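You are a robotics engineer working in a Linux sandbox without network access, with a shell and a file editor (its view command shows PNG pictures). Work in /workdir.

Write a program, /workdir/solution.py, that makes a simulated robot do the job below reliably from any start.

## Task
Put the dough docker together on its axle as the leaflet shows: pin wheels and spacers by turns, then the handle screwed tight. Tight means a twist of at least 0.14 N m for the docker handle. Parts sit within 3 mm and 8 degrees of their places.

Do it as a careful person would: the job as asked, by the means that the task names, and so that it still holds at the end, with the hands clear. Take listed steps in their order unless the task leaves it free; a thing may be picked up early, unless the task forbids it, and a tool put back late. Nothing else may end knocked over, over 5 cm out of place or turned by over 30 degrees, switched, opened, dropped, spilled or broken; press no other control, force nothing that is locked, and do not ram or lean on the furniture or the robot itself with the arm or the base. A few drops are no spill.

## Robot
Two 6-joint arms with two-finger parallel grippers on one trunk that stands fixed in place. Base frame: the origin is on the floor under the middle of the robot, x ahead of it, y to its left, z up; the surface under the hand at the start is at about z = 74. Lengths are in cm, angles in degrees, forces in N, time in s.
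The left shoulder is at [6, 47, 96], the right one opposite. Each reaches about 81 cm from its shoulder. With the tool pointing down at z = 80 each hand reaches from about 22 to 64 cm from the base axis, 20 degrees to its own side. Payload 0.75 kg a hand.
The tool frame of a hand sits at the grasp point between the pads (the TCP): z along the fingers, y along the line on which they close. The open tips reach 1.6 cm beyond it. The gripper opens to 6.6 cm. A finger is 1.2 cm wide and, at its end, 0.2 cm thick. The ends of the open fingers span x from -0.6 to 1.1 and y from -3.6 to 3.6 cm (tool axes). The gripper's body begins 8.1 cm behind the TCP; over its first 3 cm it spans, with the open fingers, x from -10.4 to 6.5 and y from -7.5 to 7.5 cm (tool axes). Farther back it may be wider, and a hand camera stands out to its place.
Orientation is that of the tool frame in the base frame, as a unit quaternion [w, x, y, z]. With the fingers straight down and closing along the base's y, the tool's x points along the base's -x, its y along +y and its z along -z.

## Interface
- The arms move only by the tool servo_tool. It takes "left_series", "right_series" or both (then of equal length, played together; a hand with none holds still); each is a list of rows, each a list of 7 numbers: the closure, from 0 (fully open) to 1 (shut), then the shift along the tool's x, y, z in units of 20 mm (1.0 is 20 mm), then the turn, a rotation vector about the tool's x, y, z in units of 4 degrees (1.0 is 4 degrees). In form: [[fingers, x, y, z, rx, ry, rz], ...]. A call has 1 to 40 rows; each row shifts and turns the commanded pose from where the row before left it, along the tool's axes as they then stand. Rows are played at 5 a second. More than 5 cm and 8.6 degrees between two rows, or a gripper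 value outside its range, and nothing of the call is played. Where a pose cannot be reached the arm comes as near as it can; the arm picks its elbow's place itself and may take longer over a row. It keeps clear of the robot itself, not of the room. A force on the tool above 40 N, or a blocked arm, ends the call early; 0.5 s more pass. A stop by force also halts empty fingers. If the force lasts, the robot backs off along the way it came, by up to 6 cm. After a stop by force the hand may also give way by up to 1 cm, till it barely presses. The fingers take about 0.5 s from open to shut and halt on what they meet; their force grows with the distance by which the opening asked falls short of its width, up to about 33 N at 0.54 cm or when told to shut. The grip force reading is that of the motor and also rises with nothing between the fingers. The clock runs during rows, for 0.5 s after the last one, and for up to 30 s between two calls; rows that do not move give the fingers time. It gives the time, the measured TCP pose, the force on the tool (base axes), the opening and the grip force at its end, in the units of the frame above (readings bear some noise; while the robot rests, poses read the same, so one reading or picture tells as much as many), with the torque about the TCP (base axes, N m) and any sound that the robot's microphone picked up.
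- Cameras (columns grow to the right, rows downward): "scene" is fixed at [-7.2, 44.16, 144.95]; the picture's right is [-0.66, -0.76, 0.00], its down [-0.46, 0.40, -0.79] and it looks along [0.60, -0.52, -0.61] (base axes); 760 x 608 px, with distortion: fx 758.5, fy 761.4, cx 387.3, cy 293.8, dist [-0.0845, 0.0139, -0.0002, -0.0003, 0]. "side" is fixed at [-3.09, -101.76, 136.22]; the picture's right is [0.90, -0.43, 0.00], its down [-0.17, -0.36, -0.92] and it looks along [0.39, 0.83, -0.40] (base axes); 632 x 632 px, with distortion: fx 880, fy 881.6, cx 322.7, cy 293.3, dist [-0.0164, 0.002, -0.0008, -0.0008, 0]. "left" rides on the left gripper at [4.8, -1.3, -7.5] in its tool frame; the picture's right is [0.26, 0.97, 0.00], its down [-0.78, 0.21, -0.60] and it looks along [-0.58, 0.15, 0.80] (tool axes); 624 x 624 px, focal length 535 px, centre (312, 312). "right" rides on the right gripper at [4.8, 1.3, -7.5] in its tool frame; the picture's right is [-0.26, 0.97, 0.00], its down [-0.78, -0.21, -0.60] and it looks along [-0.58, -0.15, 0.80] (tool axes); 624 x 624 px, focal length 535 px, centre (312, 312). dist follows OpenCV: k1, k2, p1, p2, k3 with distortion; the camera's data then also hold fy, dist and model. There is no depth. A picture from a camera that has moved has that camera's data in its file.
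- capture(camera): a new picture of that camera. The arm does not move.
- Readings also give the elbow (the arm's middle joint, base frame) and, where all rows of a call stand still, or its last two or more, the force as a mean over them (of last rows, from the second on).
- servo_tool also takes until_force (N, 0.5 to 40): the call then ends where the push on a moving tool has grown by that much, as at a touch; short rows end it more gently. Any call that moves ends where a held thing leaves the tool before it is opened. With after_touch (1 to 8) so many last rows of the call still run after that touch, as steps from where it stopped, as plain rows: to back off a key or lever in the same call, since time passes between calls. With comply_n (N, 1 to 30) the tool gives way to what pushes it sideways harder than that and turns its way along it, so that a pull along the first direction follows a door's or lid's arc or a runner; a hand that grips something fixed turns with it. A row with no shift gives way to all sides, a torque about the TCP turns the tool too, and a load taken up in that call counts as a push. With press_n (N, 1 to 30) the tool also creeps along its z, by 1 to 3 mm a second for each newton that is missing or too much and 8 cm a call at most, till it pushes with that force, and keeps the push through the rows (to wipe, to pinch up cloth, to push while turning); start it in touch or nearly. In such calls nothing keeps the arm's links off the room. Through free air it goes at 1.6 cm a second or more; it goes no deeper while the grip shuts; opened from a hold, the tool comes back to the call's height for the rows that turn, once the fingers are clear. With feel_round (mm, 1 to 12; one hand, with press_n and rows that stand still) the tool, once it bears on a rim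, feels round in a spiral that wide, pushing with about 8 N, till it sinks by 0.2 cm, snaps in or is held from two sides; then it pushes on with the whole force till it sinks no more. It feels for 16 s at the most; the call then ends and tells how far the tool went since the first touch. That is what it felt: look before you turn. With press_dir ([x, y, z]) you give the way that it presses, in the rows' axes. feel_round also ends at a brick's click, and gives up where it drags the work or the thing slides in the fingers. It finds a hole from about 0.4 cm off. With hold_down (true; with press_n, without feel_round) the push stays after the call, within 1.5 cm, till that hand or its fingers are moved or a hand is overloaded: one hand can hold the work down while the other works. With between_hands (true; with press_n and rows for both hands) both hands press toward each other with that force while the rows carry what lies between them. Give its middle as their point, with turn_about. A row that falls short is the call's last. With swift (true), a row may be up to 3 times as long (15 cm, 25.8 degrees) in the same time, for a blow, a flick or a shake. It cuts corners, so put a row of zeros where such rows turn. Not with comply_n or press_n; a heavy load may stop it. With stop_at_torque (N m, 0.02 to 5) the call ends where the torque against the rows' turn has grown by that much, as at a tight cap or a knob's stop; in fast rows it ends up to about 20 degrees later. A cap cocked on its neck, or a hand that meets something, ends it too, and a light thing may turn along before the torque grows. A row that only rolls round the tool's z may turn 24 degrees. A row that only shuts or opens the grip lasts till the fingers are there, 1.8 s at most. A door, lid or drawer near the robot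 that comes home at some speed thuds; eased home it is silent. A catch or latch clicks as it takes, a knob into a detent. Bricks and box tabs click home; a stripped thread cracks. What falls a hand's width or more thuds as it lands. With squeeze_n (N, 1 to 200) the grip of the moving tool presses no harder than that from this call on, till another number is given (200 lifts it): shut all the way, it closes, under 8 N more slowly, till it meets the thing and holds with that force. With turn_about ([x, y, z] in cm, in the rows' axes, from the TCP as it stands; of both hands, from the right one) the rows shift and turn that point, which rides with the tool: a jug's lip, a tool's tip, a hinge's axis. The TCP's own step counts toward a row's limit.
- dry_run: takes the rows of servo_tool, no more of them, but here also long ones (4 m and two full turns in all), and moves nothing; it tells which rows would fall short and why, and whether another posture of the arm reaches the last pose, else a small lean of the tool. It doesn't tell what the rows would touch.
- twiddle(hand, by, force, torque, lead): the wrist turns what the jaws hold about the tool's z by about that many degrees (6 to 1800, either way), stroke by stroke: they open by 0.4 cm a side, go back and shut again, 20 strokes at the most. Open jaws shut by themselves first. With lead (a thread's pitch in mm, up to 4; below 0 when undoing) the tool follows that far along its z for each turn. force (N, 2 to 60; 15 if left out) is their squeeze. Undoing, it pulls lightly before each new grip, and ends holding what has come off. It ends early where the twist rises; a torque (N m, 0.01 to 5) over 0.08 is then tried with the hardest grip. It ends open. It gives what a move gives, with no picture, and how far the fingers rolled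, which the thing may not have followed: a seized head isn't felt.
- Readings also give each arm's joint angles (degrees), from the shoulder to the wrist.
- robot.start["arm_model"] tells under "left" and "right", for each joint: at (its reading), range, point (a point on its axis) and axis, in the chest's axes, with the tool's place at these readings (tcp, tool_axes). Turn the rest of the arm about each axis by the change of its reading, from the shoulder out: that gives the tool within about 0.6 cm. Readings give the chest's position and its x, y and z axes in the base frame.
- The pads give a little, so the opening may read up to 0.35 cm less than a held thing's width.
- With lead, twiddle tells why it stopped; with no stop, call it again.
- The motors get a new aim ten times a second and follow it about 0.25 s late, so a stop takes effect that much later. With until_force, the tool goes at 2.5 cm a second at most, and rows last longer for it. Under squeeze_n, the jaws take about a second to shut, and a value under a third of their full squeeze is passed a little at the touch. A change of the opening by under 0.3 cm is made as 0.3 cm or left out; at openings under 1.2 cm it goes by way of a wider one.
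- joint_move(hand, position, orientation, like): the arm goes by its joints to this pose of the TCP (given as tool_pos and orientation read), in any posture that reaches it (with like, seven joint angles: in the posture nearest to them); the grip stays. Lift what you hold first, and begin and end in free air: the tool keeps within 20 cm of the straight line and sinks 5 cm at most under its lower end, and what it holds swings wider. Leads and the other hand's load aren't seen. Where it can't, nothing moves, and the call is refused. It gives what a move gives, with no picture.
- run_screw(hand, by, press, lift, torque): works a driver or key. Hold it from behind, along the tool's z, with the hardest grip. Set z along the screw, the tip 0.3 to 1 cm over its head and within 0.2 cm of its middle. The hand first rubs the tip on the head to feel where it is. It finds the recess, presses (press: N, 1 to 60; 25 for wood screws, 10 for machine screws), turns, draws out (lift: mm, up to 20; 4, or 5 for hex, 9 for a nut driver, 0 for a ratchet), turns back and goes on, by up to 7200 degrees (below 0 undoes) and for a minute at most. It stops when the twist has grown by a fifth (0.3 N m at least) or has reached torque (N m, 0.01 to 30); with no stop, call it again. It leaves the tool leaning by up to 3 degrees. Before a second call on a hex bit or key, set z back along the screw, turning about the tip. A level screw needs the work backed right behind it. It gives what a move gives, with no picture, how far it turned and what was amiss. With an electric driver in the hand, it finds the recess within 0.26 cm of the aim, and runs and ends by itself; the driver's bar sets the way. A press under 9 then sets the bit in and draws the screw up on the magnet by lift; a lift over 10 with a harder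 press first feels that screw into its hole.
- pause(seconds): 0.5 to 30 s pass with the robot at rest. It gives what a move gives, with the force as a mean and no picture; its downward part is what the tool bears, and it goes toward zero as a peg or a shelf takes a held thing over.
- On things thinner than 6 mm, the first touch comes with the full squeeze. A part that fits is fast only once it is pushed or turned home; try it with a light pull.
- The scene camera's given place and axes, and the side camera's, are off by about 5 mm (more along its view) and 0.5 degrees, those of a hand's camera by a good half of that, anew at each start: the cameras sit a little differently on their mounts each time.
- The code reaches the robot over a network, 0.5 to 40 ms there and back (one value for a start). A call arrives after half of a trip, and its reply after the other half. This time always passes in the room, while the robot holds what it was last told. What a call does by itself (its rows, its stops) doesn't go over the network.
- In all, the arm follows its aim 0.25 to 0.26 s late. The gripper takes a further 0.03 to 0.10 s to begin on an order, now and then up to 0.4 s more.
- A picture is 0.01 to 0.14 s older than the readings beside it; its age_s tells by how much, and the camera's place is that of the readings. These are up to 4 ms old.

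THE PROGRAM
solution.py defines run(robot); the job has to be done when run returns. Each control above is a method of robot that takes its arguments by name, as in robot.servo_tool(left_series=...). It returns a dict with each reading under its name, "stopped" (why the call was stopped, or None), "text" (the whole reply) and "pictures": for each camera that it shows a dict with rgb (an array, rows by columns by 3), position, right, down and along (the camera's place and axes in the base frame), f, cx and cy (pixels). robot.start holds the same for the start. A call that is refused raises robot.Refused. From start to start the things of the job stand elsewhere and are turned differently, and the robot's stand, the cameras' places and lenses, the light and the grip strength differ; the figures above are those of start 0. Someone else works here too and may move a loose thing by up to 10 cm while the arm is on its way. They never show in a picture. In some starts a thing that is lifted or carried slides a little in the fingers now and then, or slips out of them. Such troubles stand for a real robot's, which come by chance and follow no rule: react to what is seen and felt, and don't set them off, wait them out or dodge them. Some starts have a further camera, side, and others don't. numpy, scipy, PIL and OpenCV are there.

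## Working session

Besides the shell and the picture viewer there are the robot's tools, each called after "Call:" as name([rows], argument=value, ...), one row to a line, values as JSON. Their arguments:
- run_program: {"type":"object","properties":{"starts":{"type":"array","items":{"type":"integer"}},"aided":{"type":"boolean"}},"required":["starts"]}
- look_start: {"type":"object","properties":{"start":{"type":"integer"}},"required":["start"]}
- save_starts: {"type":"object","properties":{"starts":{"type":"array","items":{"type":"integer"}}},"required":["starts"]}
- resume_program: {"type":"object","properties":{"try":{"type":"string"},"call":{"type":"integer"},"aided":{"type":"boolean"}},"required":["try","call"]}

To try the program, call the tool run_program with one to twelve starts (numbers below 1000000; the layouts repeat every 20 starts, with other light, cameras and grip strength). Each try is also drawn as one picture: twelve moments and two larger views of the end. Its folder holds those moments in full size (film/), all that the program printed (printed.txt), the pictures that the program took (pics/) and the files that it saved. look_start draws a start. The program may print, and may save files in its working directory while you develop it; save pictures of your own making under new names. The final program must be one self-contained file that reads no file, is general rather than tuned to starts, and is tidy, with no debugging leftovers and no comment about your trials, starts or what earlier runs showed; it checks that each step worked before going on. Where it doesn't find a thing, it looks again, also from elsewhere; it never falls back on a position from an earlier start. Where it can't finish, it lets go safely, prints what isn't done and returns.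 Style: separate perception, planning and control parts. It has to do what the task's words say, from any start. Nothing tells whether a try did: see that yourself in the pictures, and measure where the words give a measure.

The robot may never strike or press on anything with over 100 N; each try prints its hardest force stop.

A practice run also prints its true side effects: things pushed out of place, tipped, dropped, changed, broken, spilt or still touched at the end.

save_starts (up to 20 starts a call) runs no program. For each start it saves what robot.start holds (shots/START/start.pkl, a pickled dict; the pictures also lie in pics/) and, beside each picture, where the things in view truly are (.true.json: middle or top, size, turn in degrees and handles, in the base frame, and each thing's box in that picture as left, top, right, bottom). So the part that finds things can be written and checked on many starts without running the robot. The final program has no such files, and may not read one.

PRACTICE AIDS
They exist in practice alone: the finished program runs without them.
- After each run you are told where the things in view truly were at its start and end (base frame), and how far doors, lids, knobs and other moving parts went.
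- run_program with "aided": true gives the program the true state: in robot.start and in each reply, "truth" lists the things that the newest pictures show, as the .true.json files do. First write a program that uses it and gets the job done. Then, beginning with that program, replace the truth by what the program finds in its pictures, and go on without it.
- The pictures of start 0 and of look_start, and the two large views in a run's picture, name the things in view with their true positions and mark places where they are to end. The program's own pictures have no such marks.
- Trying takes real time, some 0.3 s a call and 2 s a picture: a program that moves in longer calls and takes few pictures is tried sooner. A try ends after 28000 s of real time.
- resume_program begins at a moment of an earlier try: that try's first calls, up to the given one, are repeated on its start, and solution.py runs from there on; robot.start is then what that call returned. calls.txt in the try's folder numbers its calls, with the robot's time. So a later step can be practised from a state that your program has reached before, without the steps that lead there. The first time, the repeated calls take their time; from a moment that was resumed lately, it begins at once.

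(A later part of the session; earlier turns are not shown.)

View /workdir/dev/m_scene0.png

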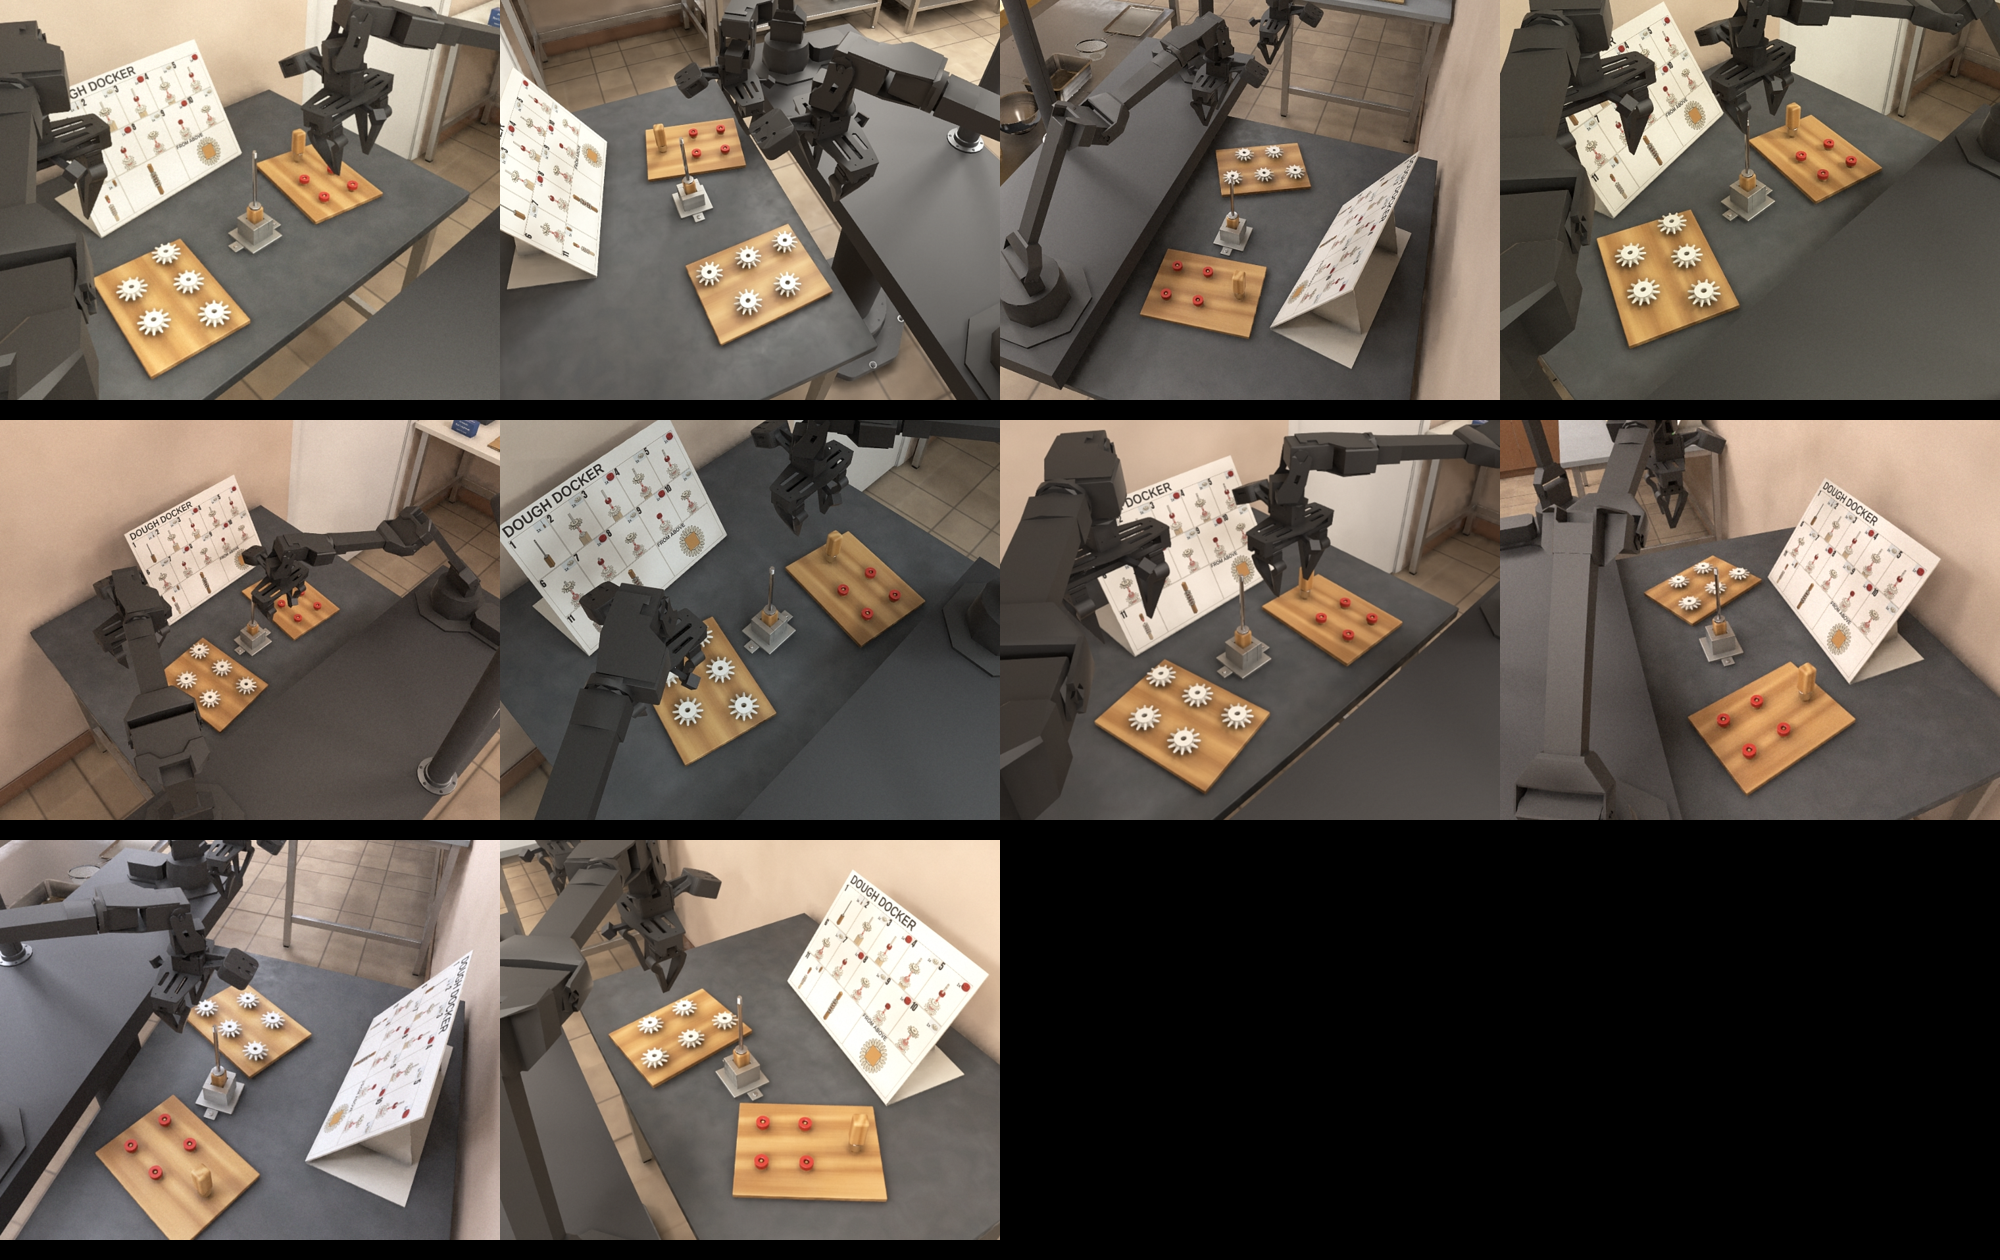

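View /workdir/dev/m_scene1.png

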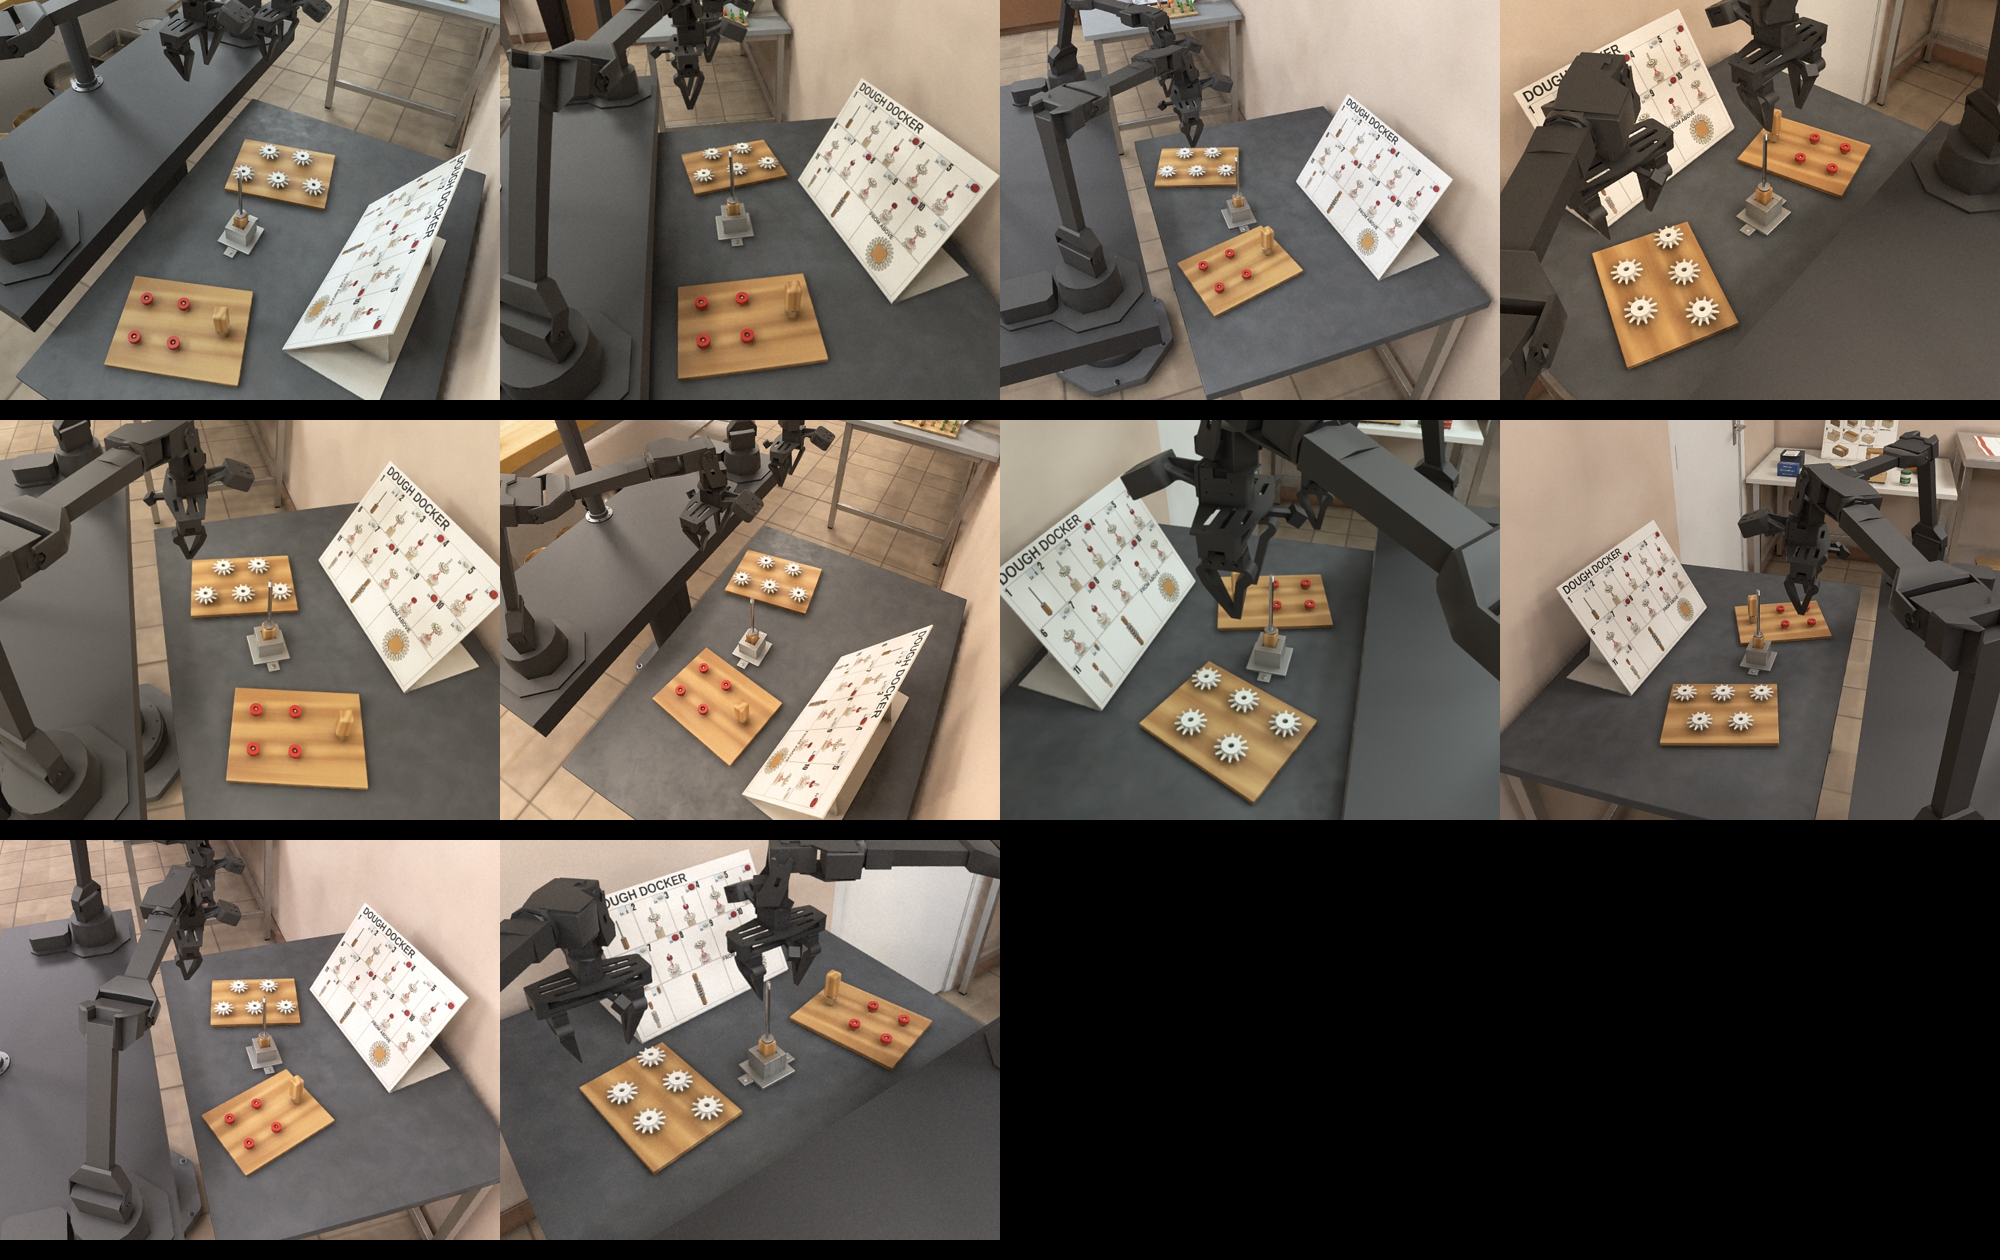

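View /workdir/dev/m_right0.png

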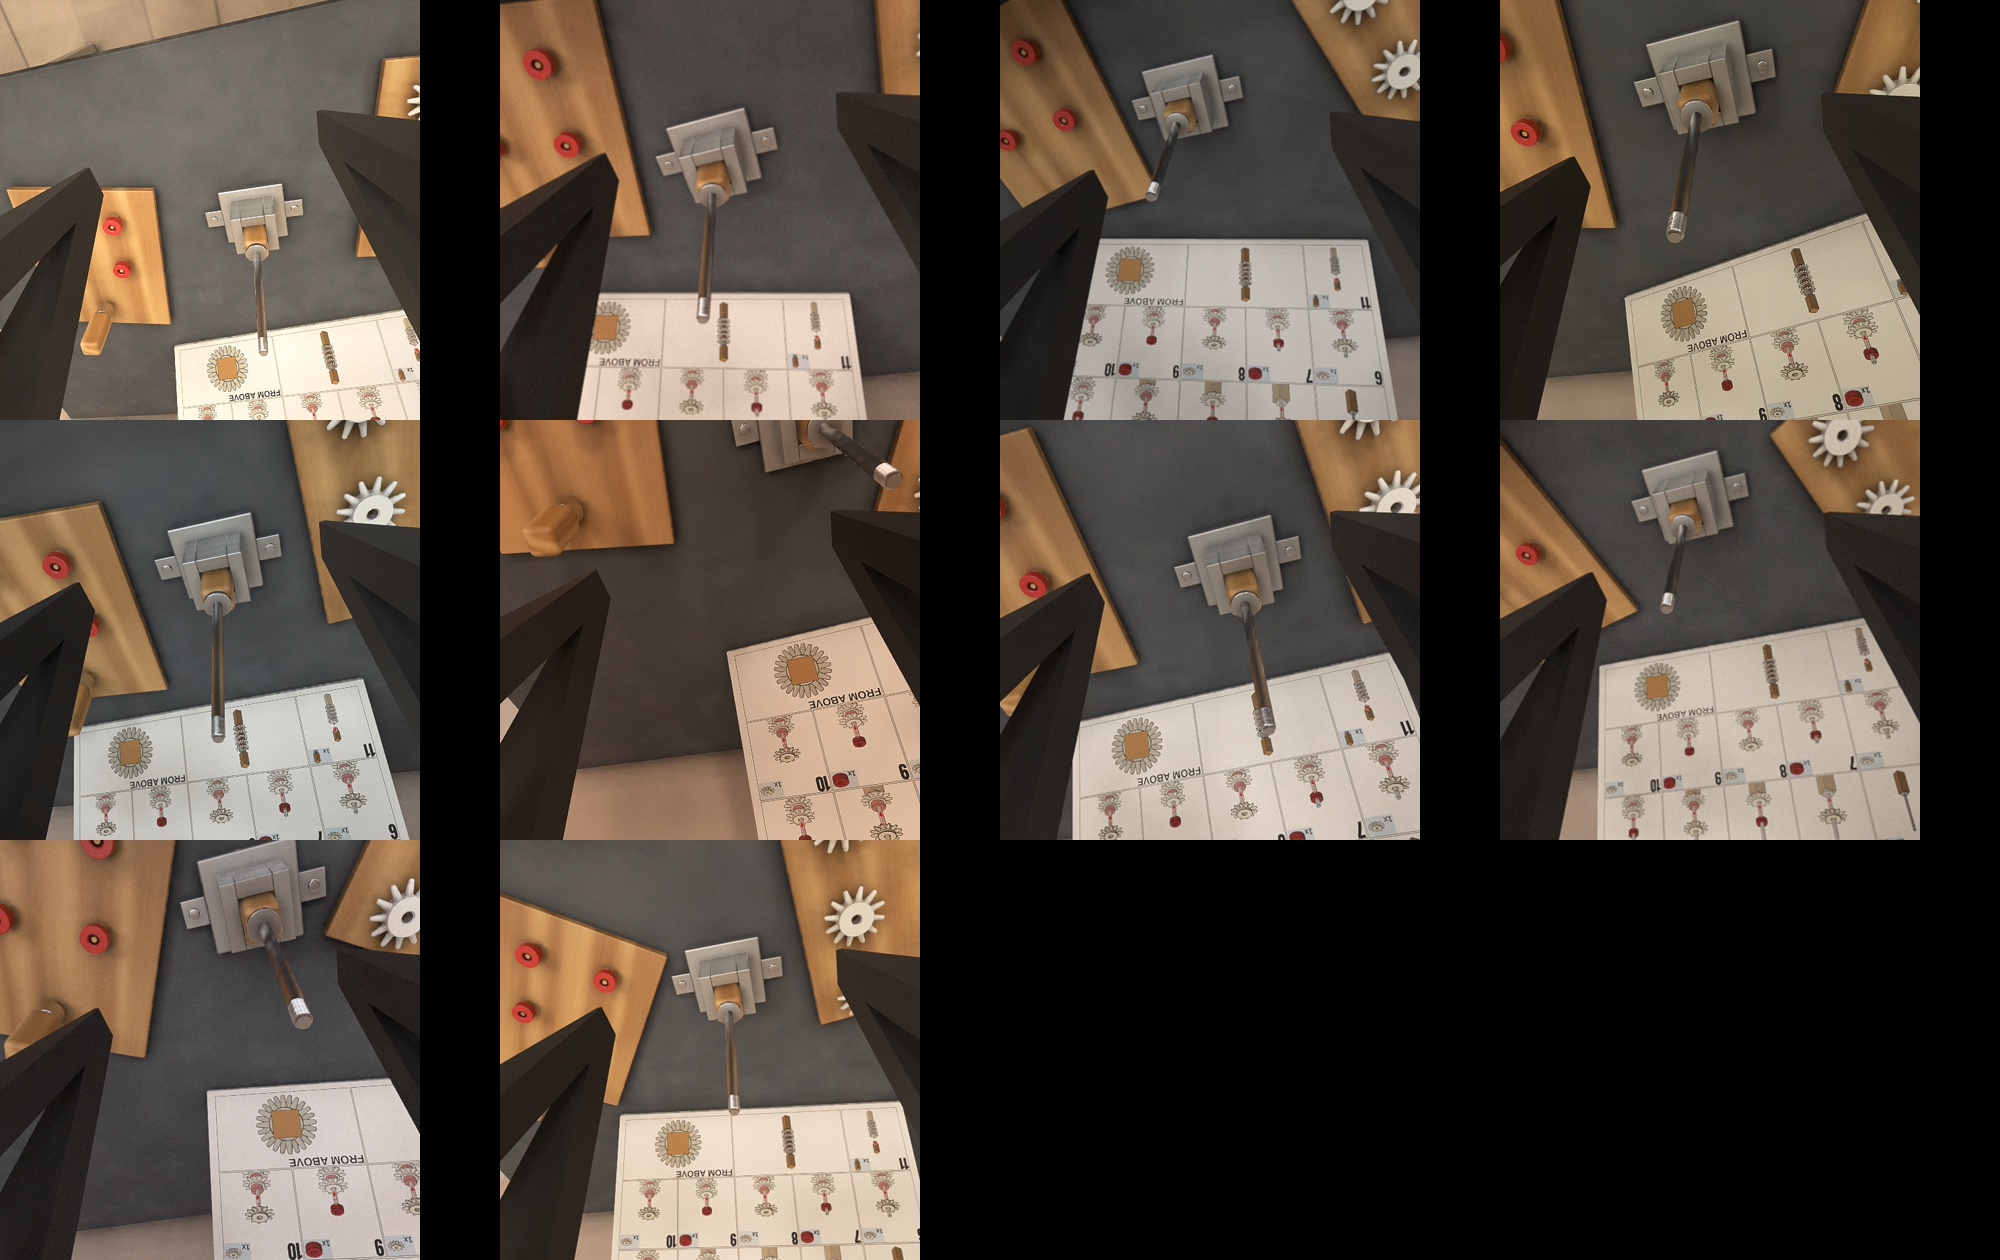

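```bash
cd /workdir; cat > dev/z.py <<'E'
import pickle,numpy as np
from PIL import Image
def g(s,c): return Image.fromarray(pickle.load(open(f'shots/{s}/start.pkl','rb'))['pictures'][c]['rgb'])
W=Image.new('RGB',(1600,1300))
W.paste(g(8,'right').crop((300,340,624,624)).rotate(180).resize((810,710),Image.LANCZOS),(0,0))
W.paste(g(6,'right').crop((280,340,624,624)).rotate(180).resize((790,650),Image.LANCZOS),(810,0))
W.paste(g(5,'scene').crop((0,0,360,380)).resize((560,590),Image.LANCZOS),(0,710))
W.paste(g(4,'right').crop((490,70,620,200)).resize((520,520),Image.LANCZOS),(560,710))
W.paste(g(8,'right').crop((290,60,530,300)).resize((520,520),Image.LANCZOS),(1080,710))
W.save('dev/z.png')
E
python3 dev/z.py
```

```text
(no output)
```

View /workdir/dev/z.png

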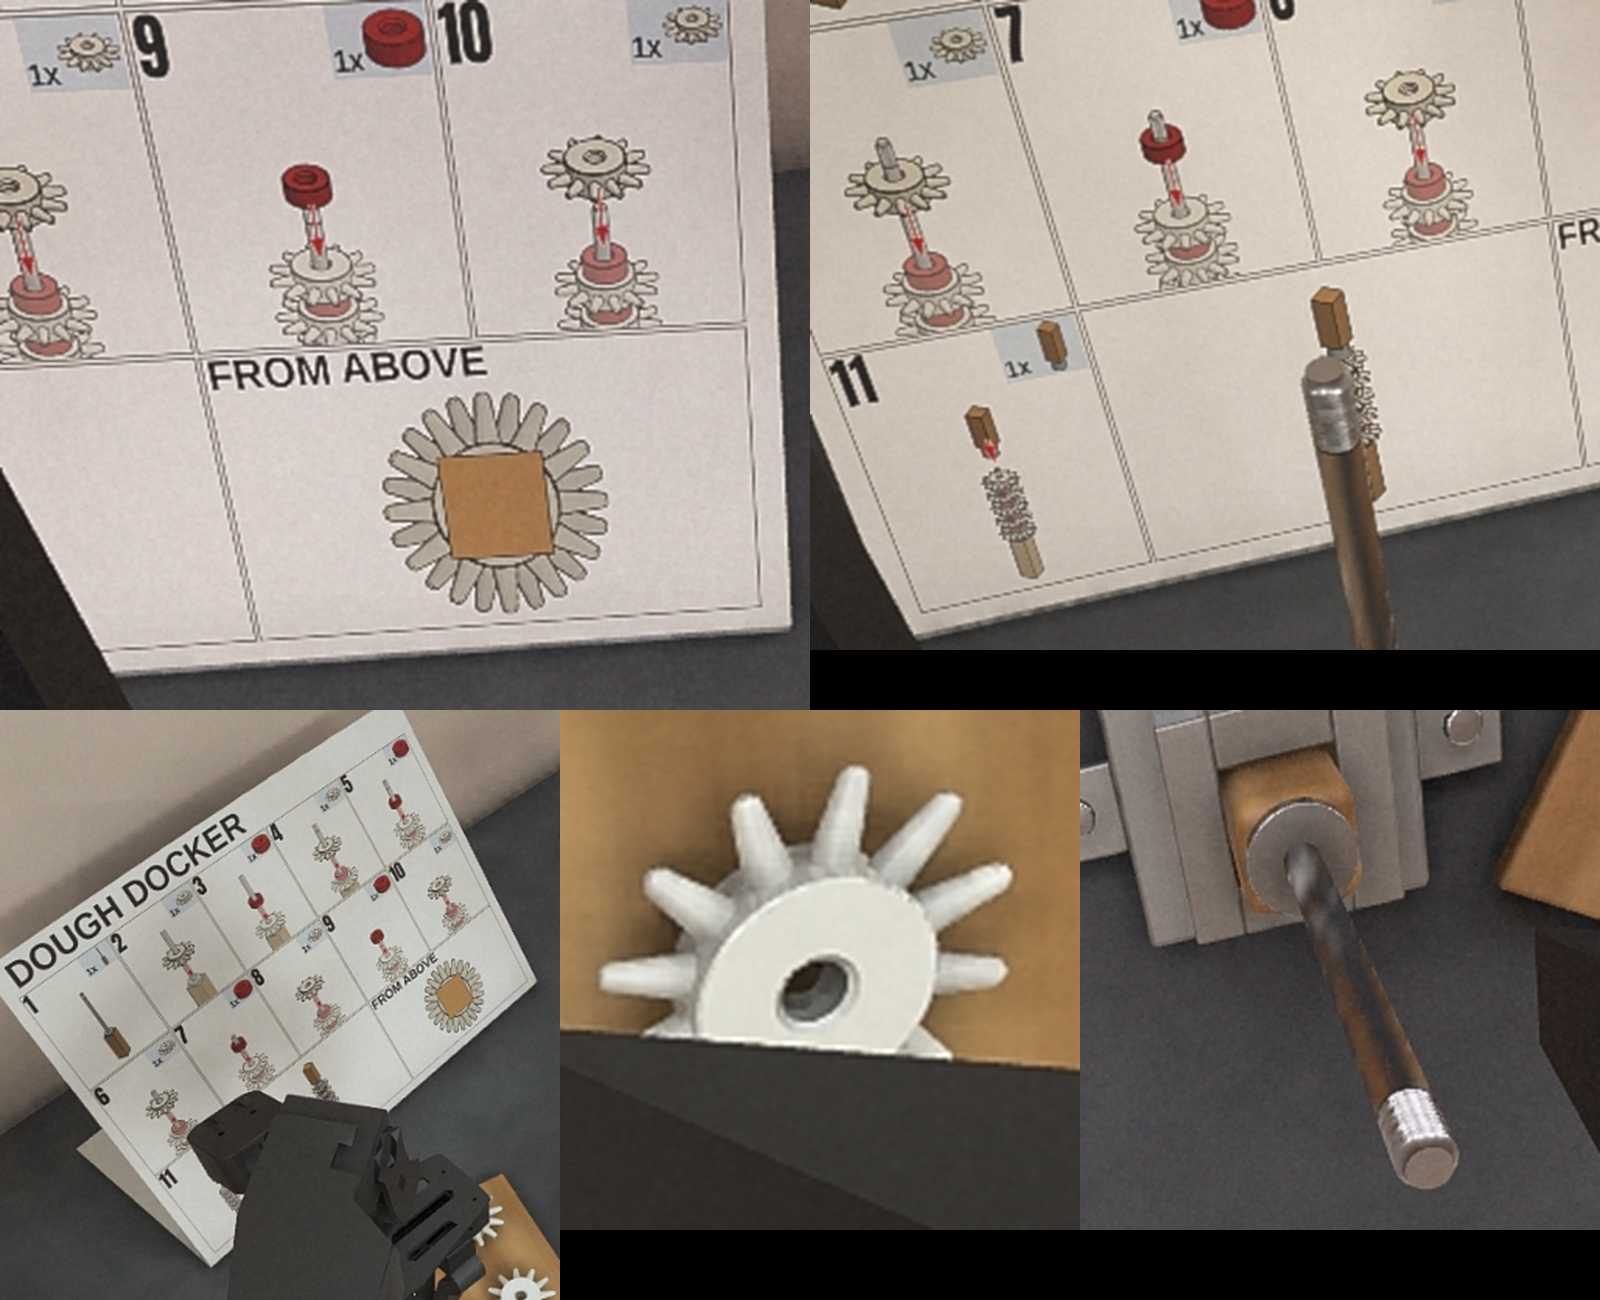

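```bash
cd /workdir
cat > dev/base.py <<'E'
import numpy as np, pickle, time
from scipy.spatial.transform import Rotation as Rot
DOWN=np.diag([-1.,1,-1])
def quat2R(q): return Rot.from_quat([q[1],q[2],q[3],q[0]]).as_matrix()
def Rz(a): return Rot.from_euler('z',a,degrees=True).as_matrix()
def Ry(a): return Rot.from_euler('y',a,degrees=True).as_matrix()
def Rx(a): return Rot.from_euler('x',a,degrees=True).as_matrix()
def rv(R): return Rot.from_matrix(R).as_rotvec(degrees=True)
np.set_printoptions(precision=2,suppress=True,linewidth=200)
class Bot:
    def __init__(s,robot):
        s.r=robot; s.last=robot.start; s.log=[]
        s.cmd={h:s.pose(h) for h in('left','right')}; s.grip={'left':0.,'right':0.}
    def pose(s,h): return np.array(s.last[h+'_tool_pos'],float),quat2R(s.last[h+'_orientation'])
    def rows(s,h,p,R,n):
        p0,R0=s.cmd[h]; w=rv(R0.T@R)/n; out=[]; Rc=R0.copy()
        for i in range(n):
            out.append([s.grip[h],*(Rc.T@(np.array(p)-p0)/n/2),*(w/4)]); Rc=Rc@Rot.from_rotvec(w,degrees=True).as_matrix()
        return [[float(x) for x in r] for r in out]
    def go(s,step=3.,still=0,kw={},**t):
        n=1
        for h,(p,R) in t.items():
            p0,R0=s.cmd[h]; n=max(n,int(np.ceil(np.linalg.norm(np.array(p)-p0)/step)),int(np.ceil(np.linalg.norm(rv(R0.T@R))/7)))
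        a={h+'_series':s.rows(h,p,R,n)+[[s.grip[h],0,0,0,0,0,0]]*still for h,(p,R) in t.items()}
        s.last=s.r.servo_tool(**a,**kw)
        for h,(p,R) in t.items(): s.cmd[h]=(np.array(p,float),R)
        return s.last
    def show(s,h,tag=''):
        p,R=s.pose(h); L=s.last
        print(tag,h,'t',L['time'],'cmd',s.cmd[h][0],'err',p-s.cmd[h][0],'rot',rv(R@s.cmd[h][1].T),'F',L[h+'_force'],'T',L[h+'_ft_torque'],'w',L[h+'_width'],L[h+'_grasp_force'],L['stopped'] or '')
    def snap(s,c,tag=''):
        r=s.r.capture(camera=c); s.log.append(dict(tag=tag,cam=c,reply=r,last={k:v for k,v in s.last.items() if k!='pictures'})); return r
    def save(s): pickle.dump(dict(log=s.log,start=s.r.start),open('log.pkl','wb'))
E
cat > dev/e1.py <<'E'
def run(robot):
    b=Bot(robot)
    b.show('left'); b.show('right')
    r=b.go(left=b.cmd['left']); print(r['text']); print(r.keys(), r['pictures'].keys() if r.get('pictures') else None)
    b.show('left')
    b.go(left=([40,18,95],DOWN)); b.show('left','moved')
    for i in range(3): b.go(left=b.cmd['left']); b.show('left','still')
    for ax in range(3):
      for sg in (1,-1):
        for i in range(6):
            p=b.cmd['left'][0].copy(); p[ax]+=sg*0.2
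            b.go(left=(p,DOWN)); b.show('left','step'); 
    r=b.snap('left'); print(r['text']); print(r.keys()); print(r.get('truth'))
    b.save()
E
cat dev/base.py dev/e1.py > solution.py
```

```text
(no output)
```

Call:
run_program(starts=[0], aided=true)

```text
start 0: the program ran to its end; ended at 31 s after 42 calls; force stops 0; side effects: none; picture: runs/002_start0/film.png
truly, at the start (base frame, cm): pin wheel middle [38.5, 14.0, 76.7], turned -96.0 degrees; spacer middle [48.1, -23.4, 76.5], turned -10.0 degrees; pin wheel middle [47.3, 13.2, 76.7], turned -85.0 degrees; spacer middle [46.6, -31.3, 76.5], turned -10.0 degrees; pin wheel middle [56.1, 12.3, 76.7], turned -74.0 degrees; spacer middle [55.4, -24.8, 76.5], turned -10.0 degrees; pin wheel middle [43.8, 22.8, 76.7], turned -63.0 degrees; spacer middle [54.0, -32.6, 76.5], turned -10.0 degrees; pin wheel middle [52.6, 21.9, 76.7], turned -52.0 degrees; docker handle middle [63.1, -30.2, 79.8], turned -100.0 degrees; docker axle middle [50.5, -5.5, 84.9], turned -90.0 degrees; peg board middle [47.8, 17.8, 75.4], turned -96.0 degrees
truly, at the end (base frame, cm): pin wheel middle [38.5, 14.0, 76.7], turned -96.0 degrees; spacer middle [48.1, -23.4, 76.5], turned -10.0 degrees; pin wheel middle [47.3, 13.2, 76.7], turned -85.0 degrees; spacer middle [46.6, -31.3, 76.5], turned -10.0 degrees; pin wheel middle [56.1, 12.3, 76.7], turned -74.0 degrees; spacer middle [55.4, -24.8, 76.5], turned -10.0 degrees; pin wheel middle [43.8, 22.8, 76.7], turned -63.0 degrees; spacer middle [54.0, -32.6, 76.5], turned -10.0 degrees; pin wheel middle [52.6, 21.9, 76.7], turned -52.0 degrees; docker handle middle [63.1, -30.2, 79.8], turned -100.0 degrees; peg board middle [47.8,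 17.8, 75.4], turned -96.0 degrees; docker axle middle [50.5, -5.5, 84.9], turned -90.0 degrees
F [-1.7, 2.0, -0.8] T [0.01, -0.01, -0.04] w 6.59 0.1 
step left t 27.1 cmd [40. 18. 96.] err [ 0.04  0.29 -0.11] rot [0.57 0.23 0.  ] F [-0.8, 0.0, -0.7] T [0.03, 0.0, -0.04] w 6.59 0.1 
step left t 27.8 cmd [40.  18.  95.8] err [0.13 0.2  0.09] rot [0.34 0.   0.  ] F [-0.7, 2.0, 0.2] T [0.01, 0.03, 0.0] w 6.59 0.0 
step left t 28.5 cmd [40.  18.  95.6] err [0.23 0.11 0.3 ] rot [ 0.11 -0.46  0.  ] F [0.1, 0.5, 0.9] T [0.03, 0.07, -0.02] w 6.59 0.0 
step left t 29.2 cmd [40.  18.  95.4] err [0.26 0.08 0.39] rot [ 0.   -0.46  0.  ] F [0.4, -0.1, 0.3] T [0.03, -0.01, 0.0] w 6.59 0.0 
step left t 29.9 cmd [40.  18.  95.2] err [0.24 0.09 0.45] rot [-0.11 -0.46  0.  ] F [0.2, -0.8, 1.0] T [0.01, 0.01, 0.0] w 6.59 0.1 
step left t 30.6 cmd [40. 18. 95.] err [0.28 0.04 0.52] rot [-0.11 -0.46  0.  ] F [-0.7, -0.6, 1.7] T [0.04, 0.02, -0.01] w 6.59 0.1 
taken
dict_keys(['stopped', 'text', 'taken', 'truth', 'pictures'])
[{'name': 'pin wheel', 'centre': [38.5, 14.0, 76.7], 'size': [5.6, 5.6, 1.4], 'yaw': -96.0, 'tilt': 0, 'foot_top_z': [76.0, 77.4]}, {'name': 'spacer', 'centre': [48.1, -23.4, 76.5], 'size': [2.4, 2.4, 1.0], 'yaw': -10.0, 'tilt': 0, 'foot_top_z': [76.0, 77.0]}, {'name': 'pin wheel', 'centre': [47.3, 13.2, 76.7], 'size': [5.6, 5.6, 1.4], 'yaw': -85.0, 'tilt': 0, 'foot_top_z': [76.0, 77.4]}, {'name': 'spacer', 'centre': [46.6, -31.3, 76.5], 'size': [2.4, 2.4, 1.0], 'yaw': -10.0, 'tilt': 0, 'foot_top_z': [76.0, 77.0]}, {'name': 'pin wheel', 'centre': [56.1, 12.3, 76.7], 'size': [5.6, 5.6, 1.4], 'yaw': -74.0, 'tilt': 0, 'foot_top_z': [76.0, 77.4]}, {'name': 'spacer', 'centre': [55.4, -24.8, 76.5], 'size': [2.4, 2.4, 1.0], 'yaw': -10.0, 'tilt': 0, 'foot_top_z': [76.0, 77.0]},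 {'name': 'pin wheel', 'centre': [43.8, 22.8, 76.7], 'size': [5.6, 5.6, 1.4], 'yaw': -63.0, 'tilt': 0, 'foot_top_z': [76.0, 77.4]}, {'name': 'spacer', 'centre': [54.0, -32.6, 76.5], 'size': [2.4, 2.4, 1.0], 'yaw': -10.0, 'tilt': 0, 'foot_top_z': [76.0, 77.0]}, {'name': 'pin wheel', 'centre': [52.6, 21.9, 76.7], 'size': [5.6, 5.6, 1.4], 'yaw': -52.0, 'tilt': 0, 'foot_top_z': [76.0, 77.4]}, {'name': 'docker handle', 'centre': [63.1, -30.2, 79.8], 'size': [2.6, 2.6, 7.6], 'yaw': -100.0, 'tilt': 0, 'foot_top_z': [76.0, 83.6]}, {'name': 'peg board', 'centre': [47.8, 17.8, 75.4], 'size': [19.0, 25.0, 2.8], 'yaw': -96.0, 'tilt': 0, 'foot_top_z': [74.0, 76.8]}, {'name': 'docker axle', 'centre': [50.5, -5.5, 84.9], 'size': [2.6, 2.6, 20.2], 'yaw': -90.0, 'tilt': 0, 'foot_top_z': [74.8, 95.0]}]
```

```bash
cd /workdir; ls runs/* runs/002_start0/*/; cut -c1-260 runs/002_start0/printed.txt | head -70; head -5 runs/002_start0/calls.txt
```

```text
runs/002_start0:
calls.txt
film
film.png
log.pkl
pics
printed.txt
solution.py

runs/002_start0/film/:
00_0s.png
01_6s.png
02_6s.png
03_11s.png
04_16s.png
05_16s.png
06_21s.png
07_21s.png
08_26s.png
09_31s.png
10_31s.png
11_31s.png

runs/002_start0/pics/:
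000_left.json
000_left.png
000_right.json
000_right.png
000_scene.json
000_scene.png
000_side.json
000_side.png
048_left.json
048_left.png
 left t 0.0 cmd [ 40.1   33.25 108.14] err [0. 0. 0.] rot [0. 0. 0.] F [-0.5, 0.0, -0.2] T [0.01, -0.01, 0.01] w 6.59 0.0 
 right t 0.0 cmd [ 28.57  -3.69 104.89] err [0. 0. 0.] rot [0. 0. 0.] F [0.7, 0.0, 0.1] T [0.01, -0.02, -0.04] w 6.59 0.1 
time: 0.8
left_tool_pos: [40.1, 33.26, 108.14]
left_orientation: [-0.009, 0.0, 1.0, 0.004]
left_force: [1.1, 0.6, -0.1]
left_mean force: [0.08, -0.1, 0.14]
left_ft_torque: [-0.05, -0.03, 0.02]
left_width: 6.59
left_grasp_force: 0.2
left_joint angles: [22.0, 2.5, 0.0, 82.8, -0.1, 95.8, 21.9]
left_elbow: [12.71, 44.29, 125.7]
right_tool_pos: [28.58, -3.67, 104.89]
right_orientation: [-0.005, -0.004, 1.0, -0.011]
right_force: [0.6, 1.4, 0.6]
right_mean force: [0.67, 0.67, 0.66]
right_ft_torque: [-0.06, -0.03, -0.01]
right_width: 6.59
right_grasp_force: 0.1
right_joint angles: [62.5, 29.3, 0.0, 50.0, 0.0, 102.1, 62.0]
right_elbow: [15.22, -29.38, 119.3]
left joints allow a turn about the tool's z of: [190.0, -150.0]
chest position: [0.01, 0.03, 96.0]
chest axes: [[1.0, 0.0, 0.0], [0.0, 1.0, 0.0], [0.0, 0.0, 1.0]]
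dict_keys(['stopped', 'text', 'time', 'left_tool_pos', 'left_orientation', 'left_force', 'left_mean force', 'left_ft_torque', 'left_width', 'left_grasp_force', 'left_joint angles', 'left_elbow', 'right_tool_pos', 'right_orientation', 'right_force', 'right_mean
 left t 0.8 cmd [ 40.1   33.25 108.14] err [0.   0.01 0.  ] rot [0. 0. 0.] F [1.1, 0.6, -0.1] T [-0.05, -0.03, 0.02] w 6.59 0.2 
moved left t 2.7 cmd [40. 18. 95.] err [-0.16  0.4   0.09] rot [ 0.57  0.23 -0.23] F [-2.0, 2.0, -1.6] T [0.03, 0.03, -0.07] w 6.59 0.0 
still left t 3.4 cmd [40. 18. 95.] err [-0.13  0.37  0.07] rot [ 0.57  0.23 -0.23] F [-2.2, 2.1, 0.3] T [0.05, 0.05, -0.05] w 6.59 0.1 
still left t 4.1 cmd [40. 18. 95.] err [-0.13  0.36  0.07] rot [ 0.57  0.23 -0.23] F [-1.8, 1.9, -0.5] T [0.02, 0.01, -0.01] w 6.59 0.1 
still left t 4.8 cmd [40. 18. 95.] err [-0.12  0.35  0.08] rot [ 0.57  0.23 -0.23] F [-2.4, 1.8, 0.7] T [0.0, 0.03, -0.05] w 6.59 0.0 
step left t 5.5 cmd [40.2 18.  95. ] err [-0.17  0.21  0.03] rot [ 0.46  0.11 -0.23] F [-2.8, 2.4, -1.3] T [0.0, -0.01, -0.01] w 6.59 0.0 
step left t 6.3 cmd [40.4 18.  95. ] err [-0.21  0.05  0.05] rot [ 0.46  0.11 -0.23] F [-2.7, 2.1, -0.9] T [0.0, -0.01, 0.05] w 6.59 0.0 
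step left t 7.0 cmd [40.6 18.  95. ] err [-0.28  0.02  0.04] rot [ 0.46  0.11 -0.11] F [-1.9, 2.8, -0.2] T [-0.02, -0.05, 0.05] w 6.59 0.0 
step left t 7.7 cmd [40.8 18.  95. ] err [-0.25  0.03  0.04] rot [ 0.46  0.11 -0.11] F [-3.4, 1.9, -0.5] T [-0.02, -0.07, 0.05] w 6.59 0.0 
step left t 8.4 cmd [41. 18. 95.] err [-0.32 -0.01  0.03] rot [ 0.46  0.11 -0.23] F [-3.4, 2.3, -0.8] T [0.0, -0.09, 0.0] w 6.59 0.1 
step left t 9.1 cmd [41.2 18.  95. ] err [-0.26  0.    0.06] rot [ 0.46  0.11 -0.11] F [-3.8, 2.6, 0.2] T [0.0, -0.07, 0.03] w 6.59 0.0 
step left t 9.8 cmd [41. 18. 95.] err [-0.04  0.    0.06] rot [ 0.34  0.11 -0.11] F [-1.4, -0.2, 0.5] T [0.01, 0.0, 0.02] w 6.59 0.0 
step left t 10.6 cmd [40.8 18.  95. ] err [ 0.18 -0.02  0.06] rot [ 0.34  0.   -0.11] F [1.0, 0.1, 0.6] T [0.02, 0.03, 0.0] w 6.59 0.1 
step left t 11.3 cmd [40.6 18.  95. ] err [ 0.29  0.05 -0.09] rot [ 0.46  0.23 -0.11] F [2.0, -1.7, 0.4] T [0.03, 0.0, -0.04] w 6.59 0.1 
step left t 12.0 cmd [40.4 18.  95. ] err [ 0.37  0.16 -0.33] rot [ 0.69  0.34 -0.11] F [2.7, -1.3, 0.7] T [0.0, -0.01, -0.03] w 6.59 0.0 
step left t 12.7 cmd [40.2 18.  95. ] err [ 0.34  0.22 -0.62] rot [0.8  0.46 0.  ] F [3.2, -2.5, 0.4] T [0.01, 0.02, -0.01] w 6.59 0.0 
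step left t 13.4 cmd [40. 18. 95.] err [ 0.4   0.21 -0.64] rot [0.8  0.46 0.  ] F [3.6, -3.0, -0.6] T [0.02, 0.05, -0.06] w 6.59 0.0 
step left t 14.2 cmd [40.  18.2 95. ] err [ 0.19  0.08 -0.68] rot [0.8  0.46 0.  ] F [4.6, -2.4, -0.1] T [0.02, 0.03, 0.01] w 6.59 0.1 
step left t 14.9 cmd [40.  18.4 95. ] err [ 0.17 -0.09 -0.63] rot [0.69 0.46 0.  ] F [3.0, -2.4, 0.9] T [-0.01, 0.02, 0.04] w 6.59 0.1 
step left t 15.6 cmd [40.  18.6 95. ] err [ 0.12 -0.24 -0.58] rot [0.69 0.46 0.  ] F [3.7, -3.5, 0.4] T [-0.03, -0.02, 0.02] w 6.59 0.0 
step left t 16.3 cmd [40.  18.8 95. ] err [ 0.05 -0.28 -0.61] rot [ 0.69  0.46 -0.11] F [3.0, -2.8, -0.3] T [0.03, 0.04, 0.05] w 6.59 0.0 
step left t 17.0 cmd [40. 19. 95.] err [ 0.   -0.19 -0.63] rot [ 0.69  0.46 -0.11] F [3.1, -4.2, -0.1] T [0.06, 0.02, 0.01] w 6.59 0.0 
step left t 17.7 cmd [40.  19.2 95. ] err [ 0.02 -0.18 -0.65] rot [ 0.69  0.46 -0.11] F [2.9, -2.5, -0.9] T [0.02, 0.03, -0.03] w 6.59 0.0 
step left t 18.4 cmd [40. 19. 95.] err [ 0.02  0.02 -0.65] rot [ 0.69  0.46 -0.11] F [1.4, -0.3, -1.2] T [0.0, -0.01, -0.03] w 6.59 0.0 
step left t 19.2 cmd [40.  18.8 95. ] err [ 0.    0.23 -0.64] rot [ 0.8   0.46 -0.11] F [0.6, -0.9, -0.4] T [-0.02, -0.02, -0.02] w 6.59 0.1 
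step left t 19.9 cmd [40.  18.6 95. ] err [ 0.06  0.42 -0.48] rot [ 0.69  0.34 -0.11] F [-1.8, 0.9, -0.8] T [-0.02, -0.02, -0.02] w 6.59 0.0 
step left t 20.6 cmd [40.  18.4 95. ] err [ 0.12  0.37 -0.18] rot [ 0.46  0.11 -0.11] F [-1.4, 1.4, -0.7] T [-0.02, -0.03, -0.02] w 6.59 0.0 
step left t 21.3 cmd [40.  18.2 95. ] err [ 0.12  0.37 -0.02] rot [ 0.34 -0.11  0.  ] F [-2.3, 2.9, -0.4] T [-0.02, -0.01, -0.07] w 6.59 0.1 
step left t 22.0 cmd [40. 18. 95.] err [ 0.03  0.46 -0.01] rot [ 0.34 -0.11  0.  ] F [-2.1, 2.5, 0.0] T [-0.04, -0.01, -0.01] w 6.59 0.0 
step left t 22.8 cmd [40.  18.  95.2] err [ 0.02  0.4  -0.06] rot [0.34 0.   0.  ] F [-3.0, 3.1, -0.5] T [-0.01, -0.03, 0.0] w 6.59 0.1 
step left t 23.5 cmd [40.  18.  95.4] err [ 0.    0.39 -0.09] rot [0.34 0.11 0.  ] F [-2.0, 2.9, -0.7] T [-0.01, 0.0, -0.05] w 6.59 0.1 
step left t 24.2 cmd [40.  18.  95.6] err [ 0.    0.36 -0.15] rot [0.46 0.11 0.  ] F [-2.3, 2.1, -0.7] T [0.0, -0.05, -0.06] w 6.59 0.1 
step left t 24.9 cmd [40.  18.  95.8] err [ 0.03  0.32 -0.2 ] rot [0.46 0.11 0.  ] F [-1.7, 2.1, -0.8] T [-0.02, -0.03, -0.05] w 6.59 0.0 
step left t 25.6 cmd [40. 18. 96.] err [ 0.04  0.29 -0.21] rot [0.46 0.11 0.  ] F [-2.1, 1.7, -1.2] T [-0.01, 0.0, -0.02] w 6.59 0.1 
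step left t 26.3 cmd [40.  18.  96.2] err [-0.01  0.34 -0.32] rot [0.69 0.34 0.  ] F [-1.7, 2.0, -0.8] T [0.01, -0.01, -0.04] w 6.59 0.1 
step left t 27.1 cmd [40. 18. 96.] err [ 0.04  0.29 -0.11] rot [0.57 0.23 0.  ] F [-0.8, 0.0, -0.7] T [0.03, 0.0, -0.04] w 6.59 0.1 
step left t 27.8 cmd [40.  18.  95.8] err [0.13 0.2  0.09] rot [0.34 0.   0.  ] F [-0.7, 2.0, 0.2] T [0.01, 0.03, 0.0] w 6.59 0.0 
step left t 28.5 cmd [40.  18.  95.6] err [0.23 0.11 0.3 ] rot [ 0.11 -0.46  0.  ] F [0.1, 0.5, 0.9] T [0.03, 0.07, -0.02] w 6.59 0.0 
step left t 29.2 cmd [40.  18.  95.4] err [0.26 0.08 0.39] rot [ 0.   -0.46  0.  ] F [0.4, -0.1, 0.3] T [0.03, -0.01, 0.0] w 6.59 0.0 
step left t 29.9 cmd [40.  18.  95.2] err [0.24 0.09 0.45] rot [-0.11 -0.46  0.  ] F [0.2, -0.8, 1.0] T [0.01, 0.01, 0.0] w 6.59 0.1 
step left t 30.6 cmd [40. 18. 95.] err [0.28 0.04 0.52] rot [-0.11 -0.46  0.  ] F [-0.7, -0.6, 1.7] T [0.04, 0.02, -0.01] w 6.59 0.1 
taken
dict_keys(['stopped', 'text', 'taken', 'truth', 'pictures'])
[{'name': 'pin wheel', 'centre': [38.5, 14.0, 76.7], 'size': [5.6, 5.6, 1.4], 'yaw': -96.0, 'tilt': 0, 'foot_top_z': [76.0, 77.4]}, {'name': 'spacer', 'centre': [48.1, -23.4, 76.5], 'size': [2.4, 2.4, 1.0], 'yaw': -10.0, 'tilt': 0, 'foot_top_z': [76.0, 77.0]},
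1 0.8 s servo_tool
2 2.7 s servo_tool
3 3.4 s servo_tool
4 4.1 s servo_tool
5 4.8 s servo_tool
```

```bash
cd /workdir
cat > dev/e2.py <<'E'
def run(robot):
    b=Bot(robot); T=robot.start['truth']
    W=np.array([t['centre'] for t in T if t['name']=='pin wheel']); S=np.array([t['centre'] for t in T if t['name']=='spacer'])
    H=np.array([t['centre'] for t in T if t['name']=='docker handle'][0]); A=np.array([t['centre'] for t in T if t['name']=='docker axle'][0])
    wc=W.mean(0); sc=(S.sum(0)+2*H)/6
    for dx,dy,z,yaw,pit in [(-16,0,104,0,0),(-4,0,104,0,20),(-12,0,98,0,0),(-12,5,98,-25,0),(-12,-5,98,25,0),(-12,0,98,0,0),(-6,0,92,0,0),(-12,0,98,0,0),(-2,0,96,0,15)]:
        b.go(left=([wc[0]+dx,wc[1]+dy-3,z],Rz(yaw)@Ry(pit)@DOWN),right=([sc[0]+dx,sc[1]+dy+3,z],Rz(yaw)@Ry(pit)@DOWN),still=2)
        for h in('left','right'): b.show(h); b.snap(h,'board')
    b.go(left=([wc[0]-6,wc[1]+8,102],DOWN),right=([sc[0]-6,sc[1]-8,102],DOWN))
    for h,sg in(('left',1),('right',-1)):
        home=b.cmd[h]
        for dx,dy,z in[(-10,0,100),(-5,0,98),(0,0,98),(2.5,0,98),(0,0,98),(0,0,93),(0,0,100)]:
            b.go(**{h:([A[0]+dx,A[1]+dy,z],DOWN)},still=2); b.show(h); b.snap(h,'axle')
        b.snap('scene'); b.snap('side')
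        b.go(**{h:home})
    b.save()
E
cat dev/base.py dev/e2.py > solution.py
```

```text
(no output)
```

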